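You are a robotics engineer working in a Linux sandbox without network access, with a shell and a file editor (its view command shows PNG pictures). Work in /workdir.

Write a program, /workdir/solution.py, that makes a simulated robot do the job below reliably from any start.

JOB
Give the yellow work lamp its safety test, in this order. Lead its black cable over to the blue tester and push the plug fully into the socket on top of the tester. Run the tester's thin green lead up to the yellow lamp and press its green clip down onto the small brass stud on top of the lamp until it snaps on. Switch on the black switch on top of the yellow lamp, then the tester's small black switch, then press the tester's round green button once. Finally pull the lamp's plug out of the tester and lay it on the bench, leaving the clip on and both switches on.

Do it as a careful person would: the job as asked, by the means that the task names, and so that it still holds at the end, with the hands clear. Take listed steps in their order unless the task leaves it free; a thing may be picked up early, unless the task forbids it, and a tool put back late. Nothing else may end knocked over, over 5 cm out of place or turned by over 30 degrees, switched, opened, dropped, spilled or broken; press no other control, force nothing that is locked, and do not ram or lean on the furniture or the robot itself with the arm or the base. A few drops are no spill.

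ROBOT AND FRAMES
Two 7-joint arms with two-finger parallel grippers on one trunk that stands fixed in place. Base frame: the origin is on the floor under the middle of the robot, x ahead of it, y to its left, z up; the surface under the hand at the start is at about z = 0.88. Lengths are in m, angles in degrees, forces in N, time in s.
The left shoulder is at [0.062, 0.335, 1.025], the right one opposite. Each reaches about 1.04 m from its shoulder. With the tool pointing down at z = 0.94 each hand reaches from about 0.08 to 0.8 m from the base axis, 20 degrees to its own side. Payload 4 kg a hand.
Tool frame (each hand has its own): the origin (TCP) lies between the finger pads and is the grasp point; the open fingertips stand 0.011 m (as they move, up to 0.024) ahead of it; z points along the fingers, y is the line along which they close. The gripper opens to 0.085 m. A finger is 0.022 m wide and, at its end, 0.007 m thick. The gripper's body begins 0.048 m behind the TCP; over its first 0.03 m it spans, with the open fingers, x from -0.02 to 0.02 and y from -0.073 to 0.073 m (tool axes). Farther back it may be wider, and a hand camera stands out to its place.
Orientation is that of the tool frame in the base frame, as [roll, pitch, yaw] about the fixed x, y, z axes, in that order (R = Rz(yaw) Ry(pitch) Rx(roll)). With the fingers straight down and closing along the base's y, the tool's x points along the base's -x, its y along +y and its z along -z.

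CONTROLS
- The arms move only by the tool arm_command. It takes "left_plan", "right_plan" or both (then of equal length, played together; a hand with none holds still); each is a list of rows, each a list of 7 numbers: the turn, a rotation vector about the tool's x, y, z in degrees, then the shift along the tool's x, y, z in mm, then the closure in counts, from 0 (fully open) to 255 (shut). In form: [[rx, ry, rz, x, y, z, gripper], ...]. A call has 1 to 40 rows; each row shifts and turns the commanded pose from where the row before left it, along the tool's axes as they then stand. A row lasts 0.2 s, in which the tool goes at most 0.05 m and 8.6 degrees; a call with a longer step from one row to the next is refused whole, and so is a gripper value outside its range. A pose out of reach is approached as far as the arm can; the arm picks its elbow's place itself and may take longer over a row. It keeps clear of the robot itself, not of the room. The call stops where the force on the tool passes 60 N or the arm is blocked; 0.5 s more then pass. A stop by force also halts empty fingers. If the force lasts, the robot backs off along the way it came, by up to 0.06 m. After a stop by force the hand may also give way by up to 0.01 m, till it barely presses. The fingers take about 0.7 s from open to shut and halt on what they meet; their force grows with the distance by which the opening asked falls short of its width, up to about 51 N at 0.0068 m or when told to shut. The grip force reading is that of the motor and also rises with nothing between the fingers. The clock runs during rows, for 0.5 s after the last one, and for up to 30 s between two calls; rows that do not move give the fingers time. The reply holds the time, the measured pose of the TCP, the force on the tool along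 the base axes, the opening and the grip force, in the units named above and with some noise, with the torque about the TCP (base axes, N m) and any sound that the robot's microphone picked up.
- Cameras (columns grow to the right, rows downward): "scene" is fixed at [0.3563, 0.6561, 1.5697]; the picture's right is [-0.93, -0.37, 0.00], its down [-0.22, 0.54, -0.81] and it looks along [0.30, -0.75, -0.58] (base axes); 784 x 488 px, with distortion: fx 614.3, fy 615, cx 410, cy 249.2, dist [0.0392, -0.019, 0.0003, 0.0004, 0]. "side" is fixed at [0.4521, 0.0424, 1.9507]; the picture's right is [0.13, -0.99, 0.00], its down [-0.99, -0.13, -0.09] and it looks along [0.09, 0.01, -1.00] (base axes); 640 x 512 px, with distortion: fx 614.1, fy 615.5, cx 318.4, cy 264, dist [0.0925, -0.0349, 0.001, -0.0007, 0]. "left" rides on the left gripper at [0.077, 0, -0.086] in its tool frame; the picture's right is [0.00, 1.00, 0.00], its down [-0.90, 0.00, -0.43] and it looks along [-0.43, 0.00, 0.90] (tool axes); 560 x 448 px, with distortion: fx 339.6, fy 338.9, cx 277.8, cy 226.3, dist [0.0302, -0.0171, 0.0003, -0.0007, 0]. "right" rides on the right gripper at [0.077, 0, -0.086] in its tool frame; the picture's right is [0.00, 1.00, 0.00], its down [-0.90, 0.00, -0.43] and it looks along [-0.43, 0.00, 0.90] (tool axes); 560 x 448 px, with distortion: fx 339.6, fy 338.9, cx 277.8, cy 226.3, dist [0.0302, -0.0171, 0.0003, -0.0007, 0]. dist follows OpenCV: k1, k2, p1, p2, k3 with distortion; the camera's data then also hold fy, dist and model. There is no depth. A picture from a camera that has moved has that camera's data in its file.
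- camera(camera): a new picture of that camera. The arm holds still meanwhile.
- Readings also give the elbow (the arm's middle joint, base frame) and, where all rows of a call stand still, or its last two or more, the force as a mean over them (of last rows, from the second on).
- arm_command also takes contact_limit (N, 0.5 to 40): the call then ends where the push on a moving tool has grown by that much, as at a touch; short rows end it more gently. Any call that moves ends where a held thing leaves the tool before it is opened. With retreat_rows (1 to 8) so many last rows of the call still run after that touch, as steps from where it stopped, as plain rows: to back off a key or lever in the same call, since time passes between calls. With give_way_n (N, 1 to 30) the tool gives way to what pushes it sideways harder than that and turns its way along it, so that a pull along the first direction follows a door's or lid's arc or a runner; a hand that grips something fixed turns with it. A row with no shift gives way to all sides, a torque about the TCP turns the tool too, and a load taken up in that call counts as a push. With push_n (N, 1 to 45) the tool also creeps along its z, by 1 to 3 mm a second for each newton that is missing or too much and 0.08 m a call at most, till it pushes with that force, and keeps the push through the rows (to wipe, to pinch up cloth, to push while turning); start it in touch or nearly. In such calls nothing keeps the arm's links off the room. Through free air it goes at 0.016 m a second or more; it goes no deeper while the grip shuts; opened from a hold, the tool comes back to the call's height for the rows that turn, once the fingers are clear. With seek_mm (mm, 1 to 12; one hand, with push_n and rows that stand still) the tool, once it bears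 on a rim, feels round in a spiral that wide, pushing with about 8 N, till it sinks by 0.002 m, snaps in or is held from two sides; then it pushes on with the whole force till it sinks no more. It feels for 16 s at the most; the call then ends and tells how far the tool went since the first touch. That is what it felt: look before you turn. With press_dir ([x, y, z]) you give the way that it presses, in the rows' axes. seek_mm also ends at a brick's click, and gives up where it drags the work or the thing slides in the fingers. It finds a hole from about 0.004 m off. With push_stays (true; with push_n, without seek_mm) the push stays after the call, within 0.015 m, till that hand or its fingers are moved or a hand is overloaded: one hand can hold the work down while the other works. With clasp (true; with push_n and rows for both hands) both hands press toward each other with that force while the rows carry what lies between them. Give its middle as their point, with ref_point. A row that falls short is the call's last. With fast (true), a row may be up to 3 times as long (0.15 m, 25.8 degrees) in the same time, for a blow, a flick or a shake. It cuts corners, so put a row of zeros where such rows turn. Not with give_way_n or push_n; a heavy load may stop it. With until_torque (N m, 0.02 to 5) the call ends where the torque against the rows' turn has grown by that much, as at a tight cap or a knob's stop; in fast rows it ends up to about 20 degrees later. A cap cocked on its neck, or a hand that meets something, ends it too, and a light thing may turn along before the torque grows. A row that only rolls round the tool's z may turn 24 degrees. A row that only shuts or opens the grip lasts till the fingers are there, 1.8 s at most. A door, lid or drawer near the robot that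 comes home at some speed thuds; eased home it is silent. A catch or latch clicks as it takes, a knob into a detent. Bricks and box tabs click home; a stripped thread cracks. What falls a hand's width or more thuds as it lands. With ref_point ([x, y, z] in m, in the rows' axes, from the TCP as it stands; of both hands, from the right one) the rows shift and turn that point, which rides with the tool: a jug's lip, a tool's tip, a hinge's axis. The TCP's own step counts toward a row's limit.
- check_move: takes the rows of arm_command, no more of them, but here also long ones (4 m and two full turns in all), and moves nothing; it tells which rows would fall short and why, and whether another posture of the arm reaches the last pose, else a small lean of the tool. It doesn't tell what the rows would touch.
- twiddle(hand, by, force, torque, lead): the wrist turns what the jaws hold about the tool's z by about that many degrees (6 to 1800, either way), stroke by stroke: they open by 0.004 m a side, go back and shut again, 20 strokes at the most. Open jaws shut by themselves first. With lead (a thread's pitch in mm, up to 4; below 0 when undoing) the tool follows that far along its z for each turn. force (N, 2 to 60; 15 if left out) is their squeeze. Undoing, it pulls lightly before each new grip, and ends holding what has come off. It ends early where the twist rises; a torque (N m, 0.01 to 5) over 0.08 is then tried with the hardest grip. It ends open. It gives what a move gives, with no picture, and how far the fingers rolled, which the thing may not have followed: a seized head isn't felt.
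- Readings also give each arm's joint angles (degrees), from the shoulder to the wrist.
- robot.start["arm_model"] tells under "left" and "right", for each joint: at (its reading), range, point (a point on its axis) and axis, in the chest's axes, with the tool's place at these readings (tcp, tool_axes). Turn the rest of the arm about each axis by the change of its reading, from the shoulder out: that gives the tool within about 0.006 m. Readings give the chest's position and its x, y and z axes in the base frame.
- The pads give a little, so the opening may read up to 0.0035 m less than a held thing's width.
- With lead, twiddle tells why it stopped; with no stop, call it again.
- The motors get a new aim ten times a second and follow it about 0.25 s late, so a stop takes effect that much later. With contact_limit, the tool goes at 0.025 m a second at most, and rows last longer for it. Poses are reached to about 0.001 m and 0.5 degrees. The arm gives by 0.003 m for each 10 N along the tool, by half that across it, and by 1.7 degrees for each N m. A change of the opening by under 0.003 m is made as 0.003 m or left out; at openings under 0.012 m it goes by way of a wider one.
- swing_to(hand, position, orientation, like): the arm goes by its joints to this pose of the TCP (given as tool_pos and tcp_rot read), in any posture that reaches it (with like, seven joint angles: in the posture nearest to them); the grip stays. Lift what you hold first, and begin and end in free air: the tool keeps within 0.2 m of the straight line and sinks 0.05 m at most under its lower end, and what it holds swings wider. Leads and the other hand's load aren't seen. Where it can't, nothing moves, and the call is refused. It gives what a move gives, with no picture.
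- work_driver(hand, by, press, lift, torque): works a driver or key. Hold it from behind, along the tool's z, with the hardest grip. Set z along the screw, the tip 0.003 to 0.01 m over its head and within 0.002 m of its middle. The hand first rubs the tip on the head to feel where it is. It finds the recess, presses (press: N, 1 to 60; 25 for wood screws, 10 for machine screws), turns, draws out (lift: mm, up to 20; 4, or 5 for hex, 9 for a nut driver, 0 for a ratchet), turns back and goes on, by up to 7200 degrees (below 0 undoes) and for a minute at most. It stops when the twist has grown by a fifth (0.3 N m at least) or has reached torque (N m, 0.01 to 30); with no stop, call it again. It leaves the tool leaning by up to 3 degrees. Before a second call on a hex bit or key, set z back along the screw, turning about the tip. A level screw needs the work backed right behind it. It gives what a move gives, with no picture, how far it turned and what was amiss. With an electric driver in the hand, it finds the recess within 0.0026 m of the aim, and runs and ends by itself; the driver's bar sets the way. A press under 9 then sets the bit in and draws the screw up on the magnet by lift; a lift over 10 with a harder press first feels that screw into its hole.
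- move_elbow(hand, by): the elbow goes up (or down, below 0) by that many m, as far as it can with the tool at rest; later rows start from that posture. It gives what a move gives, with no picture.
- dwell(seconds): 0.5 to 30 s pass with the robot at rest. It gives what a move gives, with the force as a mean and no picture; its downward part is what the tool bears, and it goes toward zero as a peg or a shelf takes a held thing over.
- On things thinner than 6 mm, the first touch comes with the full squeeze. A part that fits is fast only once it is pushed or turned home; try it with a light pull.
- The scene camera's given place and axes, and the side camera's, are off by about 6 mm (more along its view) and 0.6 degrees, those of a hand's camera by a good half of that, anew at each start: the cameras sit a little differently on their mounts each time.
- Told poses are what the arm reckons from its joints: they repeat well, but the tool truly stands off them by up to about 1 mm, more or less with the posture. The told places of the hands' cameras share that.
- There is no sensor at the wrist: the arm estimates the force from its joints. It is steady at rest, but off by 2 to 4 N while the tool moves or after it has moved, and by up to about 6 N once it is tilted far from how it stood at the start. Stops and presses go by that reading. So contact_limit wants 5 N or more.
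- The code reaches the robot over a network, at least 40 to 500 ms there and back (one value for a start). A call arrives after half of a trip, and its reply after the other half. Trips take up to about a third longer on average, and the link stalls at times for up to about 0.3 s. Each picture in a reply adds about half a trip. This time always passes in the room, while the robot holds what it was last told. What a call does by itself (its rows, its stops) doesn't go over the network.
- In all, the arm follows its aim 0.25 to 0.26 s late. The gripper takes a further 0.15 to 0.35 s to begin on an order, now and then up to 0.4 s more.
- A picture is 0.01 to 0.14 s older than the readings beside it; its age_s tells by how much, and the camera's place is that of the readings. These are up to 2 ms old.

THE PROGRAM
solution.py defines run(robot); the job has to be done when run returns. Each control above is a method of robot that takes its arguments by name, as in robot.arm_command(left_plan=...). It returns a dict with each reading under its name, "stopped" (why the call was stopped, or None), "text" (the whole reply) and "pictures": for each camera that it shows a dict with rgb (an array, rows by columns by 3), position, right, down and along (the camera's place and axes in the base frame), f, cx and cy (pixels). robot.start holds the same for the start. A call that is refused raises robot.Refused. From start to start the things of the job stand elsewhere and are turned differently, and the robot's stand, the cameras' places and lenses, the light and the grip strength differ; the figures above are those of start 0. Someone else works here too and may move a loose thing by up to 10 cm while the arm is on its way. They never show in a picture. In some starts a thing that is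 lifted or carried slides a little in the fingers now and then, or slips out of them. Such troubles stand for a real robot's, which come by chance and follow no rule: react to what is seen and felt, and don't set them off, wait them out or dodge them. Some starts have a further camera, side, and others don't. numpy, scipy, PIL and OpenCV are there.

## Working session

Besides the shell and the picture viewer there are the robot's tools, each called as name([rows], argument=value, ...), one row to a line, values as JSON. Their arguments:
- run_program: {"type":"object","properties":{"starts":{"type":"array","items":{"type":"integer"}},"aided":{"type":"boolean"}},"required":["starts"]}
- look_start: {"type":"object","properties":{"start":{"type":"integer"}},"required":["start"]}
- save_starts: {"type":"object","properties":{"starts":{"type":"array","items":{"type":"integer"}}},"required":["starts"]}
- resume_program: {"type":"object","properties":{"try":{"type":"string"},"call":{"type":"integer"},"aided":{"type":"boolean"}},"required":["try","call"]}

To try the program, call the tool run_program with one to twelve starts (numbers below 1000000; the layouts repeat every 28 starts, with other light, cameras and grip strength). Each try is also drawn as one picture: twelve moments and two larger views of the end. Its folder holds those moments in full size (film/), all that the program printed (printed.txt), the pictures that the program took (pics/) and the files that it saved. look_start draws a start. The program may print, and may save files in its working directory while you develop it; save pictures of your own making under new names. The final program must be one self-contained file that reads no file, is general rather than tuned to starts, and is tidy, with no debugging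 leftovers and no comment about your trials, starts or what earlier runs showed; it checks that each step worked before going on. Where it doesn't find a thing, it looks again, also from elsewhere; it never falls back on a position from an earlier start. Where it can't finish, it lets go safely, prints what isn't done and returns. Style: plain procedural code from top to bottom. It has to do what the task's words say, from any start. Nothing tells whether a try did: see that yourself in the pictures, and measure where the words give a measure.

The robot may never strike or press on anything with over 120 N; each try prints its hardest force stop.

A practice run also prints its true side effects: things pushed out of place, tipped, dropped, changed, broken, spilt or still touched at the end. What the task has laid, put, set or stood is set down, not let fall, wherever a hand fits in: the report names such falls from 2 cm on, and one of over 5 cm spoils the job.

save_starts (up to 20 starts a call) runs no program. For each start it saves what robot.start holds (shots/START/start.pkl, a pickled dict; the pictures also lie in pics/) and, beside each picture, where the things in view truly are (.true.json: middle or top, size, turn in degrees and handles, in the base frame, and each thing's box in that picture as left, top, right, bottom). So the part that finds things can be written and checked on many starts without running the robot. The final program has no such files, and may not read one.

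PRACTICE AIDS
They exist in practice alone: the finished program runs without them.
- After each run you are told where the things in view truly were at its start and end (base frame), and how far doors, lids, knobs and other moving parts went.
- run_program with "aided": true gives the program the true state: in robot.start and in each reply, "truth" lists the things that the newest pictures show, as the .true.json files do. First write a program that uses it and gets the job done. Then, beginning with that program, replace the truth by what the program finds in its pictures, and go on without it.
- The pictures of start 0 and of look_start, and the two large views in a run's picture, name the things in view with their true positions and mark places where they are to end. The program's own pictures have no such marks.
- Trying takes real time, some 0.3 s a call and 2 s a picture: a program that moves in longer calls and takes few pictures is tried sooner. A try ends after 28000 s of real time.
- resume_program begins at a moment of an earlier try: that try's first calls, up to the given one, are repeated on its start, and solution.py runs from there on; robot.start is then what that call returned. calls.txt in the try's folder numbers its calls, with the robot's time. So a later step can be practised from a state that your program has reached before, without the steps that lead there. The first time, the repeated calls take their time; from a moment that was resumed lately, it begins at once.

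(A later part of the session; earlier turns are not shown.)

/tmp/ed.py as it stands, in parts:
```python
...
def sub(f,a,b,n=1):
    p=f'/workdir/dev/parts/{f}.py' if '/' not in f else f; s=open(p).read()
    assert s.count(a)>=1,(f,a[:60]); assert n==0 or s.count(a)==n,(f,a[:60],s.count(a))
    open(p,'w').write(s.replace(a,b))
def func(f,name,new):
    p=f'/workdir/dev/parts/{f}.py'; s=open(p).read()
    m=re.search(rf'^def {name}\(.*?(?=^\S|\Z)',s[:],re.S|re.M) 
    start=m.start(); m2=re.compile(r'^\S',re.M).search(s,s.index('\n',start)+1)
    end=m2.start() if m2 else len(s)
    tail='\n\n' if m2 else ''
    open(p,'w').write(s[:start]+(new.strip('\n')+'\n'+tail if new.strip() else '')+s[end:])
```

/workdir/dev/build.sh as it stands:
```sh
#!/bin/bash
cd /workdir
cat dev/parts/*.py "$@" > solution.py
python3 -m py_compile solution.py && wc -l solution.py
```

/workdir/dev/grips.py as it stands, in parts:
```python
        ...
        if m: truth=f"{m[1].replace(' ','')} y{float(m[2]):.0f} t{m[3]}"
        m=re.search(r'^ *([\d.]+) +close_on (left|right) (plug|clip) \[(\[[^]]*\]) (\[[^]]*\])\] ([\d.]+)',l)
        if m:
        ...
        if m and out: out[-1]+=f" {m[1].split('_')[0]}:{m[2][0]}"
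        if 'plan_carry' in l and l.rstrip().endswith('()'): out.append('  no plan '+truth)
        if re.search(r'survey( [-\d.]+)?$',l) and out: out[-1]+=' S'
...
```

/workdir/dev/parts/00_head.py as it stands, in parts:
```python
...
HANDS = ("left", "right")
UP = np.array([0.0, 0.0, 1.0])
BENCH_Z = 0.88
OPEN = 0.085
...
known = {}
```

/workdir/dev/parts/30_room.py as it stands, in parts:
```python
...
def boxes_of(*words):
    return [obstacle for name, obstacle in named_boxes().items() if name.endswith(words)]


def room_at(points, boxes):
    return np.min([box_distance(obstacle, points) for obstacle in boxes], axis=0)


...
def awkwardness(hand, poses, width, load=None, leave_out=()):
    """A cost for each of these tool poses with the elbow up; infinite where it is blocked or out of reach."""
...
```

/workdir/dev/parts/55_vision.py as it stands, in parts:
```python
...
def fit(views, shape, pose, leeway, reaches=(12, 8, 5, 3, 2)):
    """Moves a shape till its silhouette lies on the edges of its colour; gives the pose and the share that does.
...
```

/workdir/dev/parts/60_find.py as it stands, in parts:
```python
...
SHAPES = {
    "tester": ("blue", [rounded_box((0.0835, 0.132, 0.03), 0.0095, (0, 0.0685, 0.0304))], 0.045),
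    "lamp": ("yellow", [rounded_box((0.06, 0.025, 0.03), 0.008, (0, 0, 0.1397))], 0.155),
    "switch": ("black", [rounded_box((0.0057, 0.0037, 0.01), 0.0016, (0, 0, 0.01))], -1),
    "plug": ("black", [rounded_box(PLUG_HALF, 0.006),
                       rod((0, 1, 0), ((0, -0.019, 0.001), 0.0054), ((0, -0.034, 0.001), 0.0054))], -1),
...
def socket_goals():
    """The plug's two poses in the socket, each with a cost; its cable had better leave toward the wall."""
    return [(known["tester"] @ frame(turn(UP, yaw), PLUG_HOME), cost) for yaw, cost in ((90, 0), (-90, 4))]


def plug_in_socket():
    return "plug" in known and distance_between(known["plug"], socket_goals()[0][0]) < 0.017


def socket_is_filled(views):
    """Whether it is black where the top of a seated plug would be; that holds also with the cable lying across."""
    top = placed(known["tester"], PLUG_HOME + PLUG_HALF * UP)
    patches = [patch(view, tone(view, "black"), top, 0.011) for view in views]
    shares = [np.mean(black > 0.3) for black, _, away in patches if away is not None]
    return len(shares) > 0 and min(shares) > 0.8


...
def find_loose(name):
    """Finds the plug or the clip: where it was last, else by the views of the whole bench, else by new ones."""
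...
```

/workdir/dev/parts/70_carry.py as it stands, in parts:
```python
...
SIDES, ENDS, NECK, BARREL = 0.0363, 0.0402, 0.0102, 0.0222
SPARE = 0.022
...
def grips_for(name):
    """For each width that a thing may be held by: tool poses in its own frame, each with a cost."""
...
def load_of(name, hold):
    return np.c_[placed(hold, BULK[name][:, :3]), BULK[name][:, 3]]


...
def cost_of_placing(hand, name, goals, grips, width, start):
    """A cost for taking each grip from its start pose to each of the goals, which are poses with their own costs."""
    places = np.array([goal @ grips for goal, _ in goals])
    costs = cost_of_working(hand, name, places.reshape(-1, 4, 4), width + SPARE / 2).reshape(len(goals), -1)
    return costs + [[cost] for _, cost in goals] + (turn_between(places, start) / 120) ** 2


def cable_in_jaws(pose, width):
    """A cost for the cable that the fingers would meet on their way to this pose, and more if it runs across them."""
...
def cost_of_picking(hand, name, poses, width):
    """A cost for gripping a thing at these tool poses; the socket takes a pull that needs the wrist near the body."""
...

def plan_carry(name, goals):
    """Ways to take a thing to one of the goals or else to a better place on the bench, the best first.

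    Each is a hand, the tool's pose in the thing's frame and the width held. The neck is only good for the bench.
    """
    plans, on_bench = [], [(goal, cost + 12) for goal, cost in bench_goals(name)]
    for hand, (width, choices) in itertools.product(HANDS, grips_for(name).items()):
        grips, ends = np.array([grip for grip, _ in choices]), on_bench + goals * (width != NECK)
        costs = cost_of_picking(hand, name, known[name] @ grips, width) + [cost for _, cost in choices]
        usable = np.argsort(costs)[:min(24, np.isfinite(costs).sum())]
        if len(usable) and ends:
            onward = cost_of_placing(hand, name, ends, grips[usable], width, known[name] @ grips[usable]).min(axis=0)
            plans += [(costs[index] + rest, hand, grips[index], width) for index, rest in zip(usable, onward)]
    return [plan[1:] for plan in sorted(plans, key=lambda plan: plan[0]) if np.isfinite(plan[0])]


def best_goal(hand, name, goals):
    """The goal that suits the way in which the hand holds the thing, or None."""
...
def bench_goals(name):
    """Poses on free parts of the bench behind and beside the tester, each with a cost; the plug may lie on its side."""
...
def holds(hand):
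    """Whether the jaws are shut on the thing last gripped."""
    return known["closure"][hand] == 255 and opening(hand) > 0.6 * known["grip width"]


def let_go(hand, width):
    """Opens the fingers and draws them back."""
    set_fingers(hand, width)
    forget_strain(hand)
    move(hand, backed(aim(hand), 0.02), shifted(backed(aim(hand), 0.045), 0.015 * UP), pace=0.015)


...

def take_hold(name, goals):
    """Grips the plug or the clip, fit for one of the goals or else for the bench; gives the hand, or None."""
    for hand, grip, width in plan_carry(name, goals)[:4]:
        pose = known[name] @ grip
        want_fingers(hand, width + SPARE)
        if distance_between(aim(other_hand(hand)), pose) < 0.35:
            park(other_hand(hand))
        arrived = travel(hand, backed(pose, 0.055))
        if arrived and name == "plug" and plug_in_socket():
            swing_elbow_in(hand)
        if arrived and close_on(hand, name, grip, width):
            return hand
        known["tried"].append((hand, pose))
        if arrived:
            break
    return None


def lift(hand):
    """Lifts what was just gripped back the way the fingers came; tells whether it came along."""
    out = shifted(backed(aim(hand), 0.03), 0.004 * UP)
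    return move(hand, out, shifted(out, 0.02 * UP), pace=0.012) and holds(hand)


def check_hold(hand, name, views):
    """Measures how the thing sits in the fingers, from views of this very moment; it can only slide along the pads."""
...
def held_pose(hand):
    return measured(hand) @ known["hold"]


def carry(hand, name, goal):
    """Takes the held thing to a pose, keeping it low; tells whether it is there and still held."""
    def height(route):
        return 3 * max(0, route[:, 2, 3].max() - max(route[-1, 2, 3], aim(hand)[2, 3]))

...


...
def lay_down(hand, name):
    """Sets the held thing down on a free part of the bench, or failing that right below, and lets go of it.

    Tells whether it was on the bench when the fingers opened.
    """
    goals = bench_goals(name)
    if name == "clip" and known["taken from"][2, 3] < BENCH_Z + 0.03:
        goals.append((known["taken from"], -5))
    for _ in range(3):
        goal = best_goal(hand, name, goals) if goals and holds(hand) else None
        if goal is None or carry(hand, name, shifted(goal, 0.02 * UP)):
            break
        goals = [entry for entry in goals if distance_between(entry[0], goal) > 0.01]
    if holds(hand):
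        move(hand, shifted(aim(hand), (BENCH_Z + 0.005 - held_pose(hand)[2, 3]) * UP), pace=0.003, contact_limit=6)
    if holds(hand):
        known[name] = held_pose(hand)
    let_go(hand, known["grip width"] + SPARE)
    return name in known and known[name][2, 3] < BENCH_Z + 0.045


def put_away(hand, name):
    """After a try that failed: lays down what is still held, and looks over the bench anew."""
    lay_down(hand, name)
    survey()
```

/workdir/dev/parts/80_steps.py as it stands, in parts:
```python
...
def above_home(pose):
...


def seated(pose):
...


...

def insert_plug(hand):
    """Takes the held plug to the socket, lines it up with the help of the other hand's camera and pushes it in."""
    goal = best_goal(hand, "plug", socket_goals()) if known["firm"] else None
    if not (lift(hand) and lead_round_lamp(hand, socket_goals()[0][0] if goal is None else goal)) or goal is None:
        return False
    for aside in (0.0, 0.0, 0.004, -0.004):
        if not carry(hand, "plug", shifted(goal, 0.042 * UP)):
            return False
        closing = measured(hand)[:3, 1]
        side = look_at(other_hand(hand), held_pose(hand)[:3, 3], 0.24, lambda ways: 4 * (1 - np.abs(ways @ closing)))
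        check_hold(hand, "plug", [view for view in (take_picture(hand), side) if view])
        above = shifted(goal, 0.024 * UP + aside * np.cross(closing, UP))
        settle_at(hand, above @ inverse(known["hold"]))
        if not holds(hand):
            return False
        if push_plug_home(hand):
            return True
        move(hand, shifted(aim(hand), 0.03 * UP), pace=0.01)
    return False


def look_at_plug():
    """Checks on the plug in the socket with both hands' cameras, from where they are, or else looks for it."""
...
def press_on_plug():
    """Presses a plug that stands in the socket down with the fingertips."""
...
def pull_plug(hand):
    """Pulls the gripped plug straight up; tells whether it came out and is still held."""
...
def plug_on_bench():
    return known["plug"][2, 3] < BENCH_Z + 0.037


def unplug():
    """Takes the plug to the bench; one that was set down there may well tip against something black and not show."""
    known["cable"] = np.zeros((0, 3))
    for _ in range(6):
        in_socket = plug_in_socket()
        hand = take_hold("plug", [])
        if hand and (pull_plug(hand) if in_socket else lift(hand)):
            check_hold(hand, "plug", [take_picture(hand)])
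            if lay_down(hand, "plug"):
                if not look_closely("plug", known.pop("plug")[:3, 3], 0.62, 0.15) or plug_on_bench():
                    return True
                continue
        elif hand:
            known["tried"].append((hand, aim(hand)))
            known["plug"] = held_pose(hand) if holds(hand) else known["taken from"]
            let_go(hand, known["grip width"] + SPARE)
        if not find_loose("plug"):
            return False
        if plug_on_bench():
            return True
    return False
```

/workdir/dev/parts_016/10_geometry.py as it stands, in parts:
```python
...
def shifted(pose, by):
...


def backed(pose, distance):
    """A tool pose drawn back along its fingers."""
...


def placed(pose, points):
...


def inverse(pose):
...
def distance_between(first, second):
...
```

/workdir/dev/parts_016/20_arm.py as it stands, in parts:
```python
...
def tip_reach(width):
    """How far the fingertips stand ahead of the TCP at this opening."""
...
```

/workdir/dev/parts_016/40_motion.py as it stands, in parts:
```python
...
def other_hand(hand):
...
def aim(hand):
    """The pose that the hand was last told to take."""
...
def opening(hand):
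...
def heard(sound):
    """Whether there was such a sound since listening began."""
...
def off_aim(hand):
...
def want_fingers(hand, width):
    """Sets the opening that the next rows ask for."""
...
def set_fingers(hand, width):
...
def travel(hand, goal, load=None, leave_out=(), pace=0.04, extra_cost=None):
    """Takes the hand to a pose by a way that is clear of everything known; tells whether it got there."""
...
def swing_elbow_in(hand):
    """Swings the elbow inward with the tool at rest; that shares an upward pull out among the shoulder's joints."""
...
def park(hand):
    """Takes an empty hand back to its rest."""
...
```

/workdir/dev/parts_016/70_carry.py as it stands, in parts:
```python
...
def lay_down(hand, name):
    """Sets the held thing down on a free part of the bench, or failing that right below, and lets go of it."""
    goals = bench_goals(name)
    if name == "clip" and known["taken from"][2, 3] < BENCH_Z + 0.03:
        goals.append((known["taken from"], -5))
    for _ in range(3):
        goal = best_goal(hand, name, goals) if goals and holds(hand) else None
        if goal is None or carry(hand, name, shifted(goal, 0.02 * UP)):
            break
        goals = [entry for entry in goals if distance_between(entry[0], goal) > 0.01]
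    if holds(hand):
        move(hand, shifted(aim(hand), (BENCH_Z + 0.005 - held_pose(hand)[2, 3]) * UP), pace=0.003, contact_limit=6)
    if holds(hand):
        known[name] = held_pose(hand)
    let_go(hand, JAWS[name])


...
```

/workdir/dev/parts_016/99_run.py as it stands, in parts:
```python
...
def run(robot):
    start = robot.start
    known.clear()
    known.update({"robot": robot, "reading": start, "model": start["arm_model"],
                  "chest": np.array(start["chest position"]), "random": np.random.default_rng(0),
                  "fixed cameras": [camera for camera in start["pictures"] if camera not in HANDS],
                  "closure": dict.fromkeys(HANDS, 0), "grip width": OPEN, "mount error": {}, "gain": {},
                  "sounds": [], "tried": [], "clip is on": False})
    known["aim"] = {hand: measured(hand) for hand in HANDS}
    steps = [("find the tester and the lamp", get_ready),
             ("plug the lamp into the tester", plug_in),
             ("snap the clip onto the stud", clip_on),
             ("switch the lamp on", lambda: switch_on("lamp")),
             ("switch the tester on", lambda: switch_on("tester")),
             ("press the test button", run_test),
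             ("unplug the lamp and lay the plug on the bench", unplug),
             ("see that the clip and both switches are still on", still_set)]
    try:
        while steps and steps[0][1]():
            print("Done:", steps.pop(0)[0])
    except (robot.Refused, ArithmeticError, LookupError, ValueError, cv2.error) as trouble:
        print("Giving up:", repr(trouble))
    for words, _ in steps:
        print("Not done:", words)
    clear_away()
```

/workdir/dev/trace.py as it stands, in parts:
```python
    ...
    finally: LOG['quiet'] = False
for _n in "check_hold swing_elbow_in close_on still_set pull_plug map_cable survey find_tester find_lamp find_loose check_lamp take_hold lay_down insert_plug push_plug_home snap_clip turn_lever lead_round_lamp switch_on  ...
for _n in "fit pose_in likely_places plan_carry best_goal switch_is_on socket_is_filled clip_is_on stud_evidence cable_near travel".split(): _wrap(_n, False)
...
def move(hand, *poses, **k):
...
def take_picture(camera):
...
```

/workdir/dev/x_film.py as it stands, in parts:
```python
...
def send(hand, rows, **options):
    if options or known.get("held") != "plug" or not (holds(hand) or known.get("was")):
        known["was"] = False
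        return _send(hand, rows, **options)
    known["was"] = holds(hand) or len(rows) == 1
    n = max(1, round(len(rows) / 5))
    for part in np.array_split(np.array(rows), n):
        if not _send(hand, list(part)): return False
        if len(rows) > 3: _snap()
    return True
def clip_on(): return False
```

```bash
cd /workdir && cp -r dev/parts dev/parts_017 && cat dev/ed.py && python3 - <<'EOF'
import sys; sys.path.insert(0,'dev')
from ed import *
func('70_carry','plan_carry','''def plan_carry(name, goals):
    """Ways to take a thing to one of the goals or else to a better place on the bench, the best first.

    Each is a hand, the tool's pose in the thing's frame and the width held. The neck is only good for the bench.
    """
    plans, on_bench = [], [(goal, cost + (25 if name == "plug" else 40)) for goal, cost in bench_goals(name)]
    for hand, (width, choices) in itertools.product(HANDS, grips_for(name).items()):
        grips = np.array([grip for grip, _ in choices])
        costs = cost_of_picking(hand, name, known[name] @ grips, width) + [cost for _, cost in choices]
        usable, onward = np.argsort(costs)[:np.isfinite(costs).sum()], np.full(len(grips), np.inf)
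        for ends, some in ((goals if width != NECK else [], usable[:150]), (on_bench, usable[:24])):
            if ends and len(some):
                placing = cost_of_placing(hand, name, ends, grips[some], width, known[name] @ grips[some])
                onward[some] = np.minimum(onward[some], placing.min(axis=0))
        plans += [(cost, hand, grip, width) for cost, grip in zip(costs + onward, grips) if np.isfinite(cost)]
    return [plan[1:] for plan in sorted(plans, key=lambda plan: plan[0])]
''')
func('70_carry','close_on','''def spread_cable(hand, name, pose, width):
    """Opens shut fingers just short of the thing, which pushes strands of cable out of their way to this pose."""
    tips = np.array([(x, y, tip_reach(0)) for x in np.linspace(-0.011, 0.011, 7) for y in (-0.007, 0.007)])
    stops = [backed(pose, back) for back in np.arange(0.055, 0.0, -0.001)]
    free = list(itertools.takewhile(lambda stop: room_at(placed(stop, tips), boxes_of(name)).min() > 0.001, stops))
    if free:
        move(hand, free[-1], pace=0.005, contact_limit=6)
    set_fingers(hand, width + SPARE)


def close_on(hand, name, grip, width):
    """From just above the thing, places it once more and grips it; tells whether it is held well enough.

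    With the cable caught too, the grip is not firm; that will do to move a plug out of a place where grips failed.
    """
    view, in_socket = take_picture(hand), name == "plug" and plug_in_socket()
    if not (in_socket and socket_is_filled([view])):
        pose, share = fit([view], SHAPES[name], known[name], (0.002, 0.002, 0.001, 1, 1, 2), (14, 8, 5, 3, 2))
        if share < 0.3:
            return False
        known[name] = pose
    pose, way = known[name] @ grip, [backed(known[name] @ grip, 0.035)]
    if opening(hand) < width:
        spread_cable(hand, name, pose, width)
        way = []
    if not move(hand, *way, pose, pace=0.005, contact_limit=12) or off_aim(hand):
        let_go(hand, width + SPARE)
        return False
    set_fingers(hand, 0)
    excess = opening(hand) - width
    firm = abs(excess) < 0.0017 and width != NECK
    may_be_loose = width == NECK or name == "plug" and not in_socket and known["tried"]
    if not (firm or may_be_loose and -0.004 < excess < 0.012):
        let_go(hand, width + SPARE)
        return False
    known.update({"hold": inverse(grip), "held": name, "firm": firm, "grip width": opening(hand)})
    known["taken from"] = known.pop(name)
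    return True
''')
func('70_carry','take_hold','''def take_hold(name, goals):
    """Grips the plug or the clip, fit for one of the goals or else for the bench; gives the hand, or None."""
    in_socket = name == "plug" and plug_in_socket()
    for hand, grip, width in plan_carry(name, goals)[:4]:
        pose = known[name] @ grip
        comes_shut = width != NECK and (in_socket or cable_in_jaws(pose, width + SPARE) > 0)
        want_fingers(hand, 0 if comes_shut else width + SPARE)
        if distance_between(aim(other_hand(hand)), pose) < 0.35:
            park(other_hand(hand))
        arrived = travel(hand, backed(pose, 0.055))
        if arrived and in_socket:
            swing_elbow_in(hand)
        if arrived and close_on(hand, name, grip, width):
            return hand
        known["tried"].append((hand, pose))
        if arrived:
            break
    return None
''')
sub('80_steps','''        return False
    for aside in (0.0, 0.0, 0.004, -0.004):
''','''        return False
    trail_cable(hand, goal)
    for aside in (0.0, 0.0, 0.004, -0.004):
''')
sub('80_steps','''def insert_plug(hand):''','''def trail_cable(hand, goal):
    """Takes the plug to the lamp's side of the socket first, so that its cable trails beside the socket's face."""
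    for aside in (0.09, 0.06):
        beside = shifted(goal, aside * known["tester"][:3, 1] + 0.035 * UP)
        tool, load = beside @ inverse(known["hold"]), load_of("plug", known["hold"])
        if awkwardness(hand, tool[None], opening(hand), load)[0] < 20:
            carry(hand, "plug", beside)
            return


def insert_plug(hand):''')
func('80_steps','plug_in','''def stand_plug_in_socket():
    for _ in range(8):
        if not find_loose("plug"):
            return False
        if plug_in_socket():
            return True
        hand = take_hold("plug", socket_goals())
        if hand and not insert_plug(hand):
            put_away(hand, "plug")
        elif hand and look_at_plug() and plug_in_socket():
            return True
    return False


def plug_in():
    """The plug is home once it snaps in. Where hard presses bring no snap, it is taken out for a new try."""
    for tries_left in (2, 1, 0):
        if not stand_plug_in_socket():
            return False
        for _ in range(2):
            if plug_in_socket() and not heard("snap"):
                press_on_plug()
                look_at_plug()
        if plug_in_socket() and (heard("snap") or not tries_left and above_home(known["plug"]) < 0.001):
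            known["plug"] = seated(known["plug"])
            return True
        if plug_in_socket() and tries_left:
            known["plug"] = shifted(seated(known["plug"]), above_home(known["plug"]) * UP)
            unplug()
    return False
''')
func('80_steps','unplug','''def unplug():
    """Takes the plug out of the socket and to the bench, and sees that it stays there."""
    known["cable"] = np.zeros((0, 3))
    for _ in range(6):
        in_socket = plug_in_socket()
        hand = take_hold("plug", [])
        if hand and (pull_plug(hand) if in_socket else lift(hand)):
            check_hold(hand, "plug", [take_picture(hand)])
            lay_down(hand, "plug")
        elif hand:
            known["tried"].append((hand, aim(hand)))
            known["plug"] = held_pose(hand) if holds(hand) else known["taken from"]
            let_go(hand, known["grip width"] + SPARE)
        if not find_loose("plug"):
            return False
        if plug_on_bench():
            return True
    return False
''')
sub('70_carry','''    """Sets the held thing down on a free part of the bench, or failing that right below, and lets go of it.

    Tells whether it was on the bench when the fingers opened.
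    """''','''    """Sets the held thing down on a free part of the bench, or failing that right below, and lets go of it."""''')
sub('70_carry','''    let_go(hand, known["grip width"] + SPARE)
    return name in known and known[name][2, 3] < BENCH_Z + 0.045
''','''    let_go(hand, known["grip width"] + SPARE)
''')
EOF
sed -i 's/for _n in "check_hold /for _n in "spread_cable trail_cable check_hold /' dev/trace.py; dev/build.sh dev/trace.py; cat dev/res.sh dev/grips.py | head -60
```

```text
import re,sys
def sub(f,a,b,n=1):
    p=f'/workdir/dev/parts/{f}.py' if '/' not in f else f; s=open(p).read()
    assert s.count(a)>=1,(f,a[:60]); assert n==0 or s.count(a)==n,(f,a[:60],s.count(a))
    open(p,'w').write(s.replace(a,b))
def func(f,name,new):
    p=f'/workdir/dev/parts/{f}.py'; s=open(p).read()
    m=re.search(rf'^def {name}\(.*?(?=^\S|\Z)',s[:],re.S|re.M) 
    start=m.start(); m2=re.compile(r'^\S',re.M).search(s,s.index('\n',start)+1)
    end=m2.start() if m2 else len(s)
    tail='\n\n' if m2 else ''
    open(p,'w').write(s[:start]+(new.strip('\n')+'\n'+tail if new.strip() else '')+s[end:])
1912 solution.py
#!/bin/bash
# res.sh 017 : one line per run
for d in /workdir/runs/$1_*; do echo "$(basename $d) t=$(grep -a '^ *[0-9]' $d/trace.txt | tail -1 | awk '{print $1}') done=$(grep -c '^Done' $d/trace.txt) grips=$(grep -c 'close_on ->' $d/trace.txt) surveys=$(grep -c 'survey ->' $d/trace.txt) levers=$(grep -c 'turn_lever ->' $d/trace.txt) stops=$(grep -c 'passed\|blocked' $d/trace.txt) $(grep -a 'Giving' $d/trace.txt)"; done
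import sys,re,glob
for d in sys.argv[1:]:
    L=open(d+'/trace.txt').read().splitlines(); out=[]; truth=''
    for i,l in enumerate(L):
        m=re.search(r'pic \w+ plug (\[[^]]*\]) y([-\d.]+) t(\d+)',l)
        if m: truth=f"{m[1].replace(' ','')} y{float(m[2]):.0f} t{m[3]}"
        m=re.search(r'^ *([\d.]+) +close_on (left|right) (plug|clip) \[(\[[^]]*\]) (\[[^]]*\])\] ([\d.]+)',l)
        if m:
            res=next(x for x in L[i:] if 'close_on ->' in x).split('->')[1].split()[0]
            w=[re.search(r' w ([\d.]+)',x)[1] for x in L[i:i+8] if re.search(r'arm_c \w 1 ',x)][:1]
            kind={'0.036':'SIDES','0.040':'ENDS','0.010':'NECK','0.022':'clip'}[m[6]]
            out.append(f"  {float(m[1]):.0f}s {m[2][0]} {kind} {m[5].replace(' ','').replace('.0','') if kind!='clip' else ''} w{w} {res}  {truth if kind!='clip' else ''}")
        m=re.search(r'(insert_plug|snap_clip|lay_down|press_on_plug|pull_plug|push_plug_home) -> (\w+)',l)
        if m and out: out[-1]+=f" {m[1].split('_')[0]}:{m[2][0]}"
        if 'plan_carry' in l and l.rstrip().endswith('()'): out.append('  no plan '+truth)
        if re.search(r'survey( [-\d.]+)?$',l) and out: out[-1]+=' S'
    print(d); print('\n'.join(out))
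```

```bash
cd /workdir && python3 - <<'EOF'
import sys; sys.path.insert(0,'dev')
from ed import *
sub('70_carry','''    return known["closure"][hand] == 255 and opening(hand) > 0.6 * known["grip width"]''','''    return known["holder"] == hand and opening(hand) > 0.6 * known["grip width"]''')
sub('70_carry','''    """Opens the fingers and draws them back."""
''','''    """Opens the fingers and draws them back."""
    known["holder"] = None
''')
sub('70_carry','''known.update({"hold": inverse(grip), "held": name,''','''known.update({"holder": hand, "hold": inverse(grip), "held": name,''')
sub('99_run','''"grip width": OPEN, ''','''"holder": None, ''')
EOF
grep -n '"grip width"' dev/parts/*.py | cut -c1-140; dev/build.sh dev/trace.py
```

```text
dev/parts/70_carry.py:105:    costs = cost_of_placing(hand, name, goals, inverse(known["hold"])[None], known["grip width"], aim(hand))
dev/parts/70_carry.py:128:    return known["holder"] == hand and opening(hand) > 0.6 * known["grip width"]
dev/parts/70_carry.py:174:    known.update({"holder": hand, "hold": inverse(grip), "held": name, "firm": firm, "grip width": opening(hand)})
dev/parts/70_carry.py:259:    let_go(hand, known["grip width"] + SPARE)
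dev/parts/80_steps.py:24:    let_go(hand, known["grip width"] + 0.016)
dev/parts/80_steps.py:318:            let_go(hand, known["grip width"] + SPARE)
1913 solution.py
```

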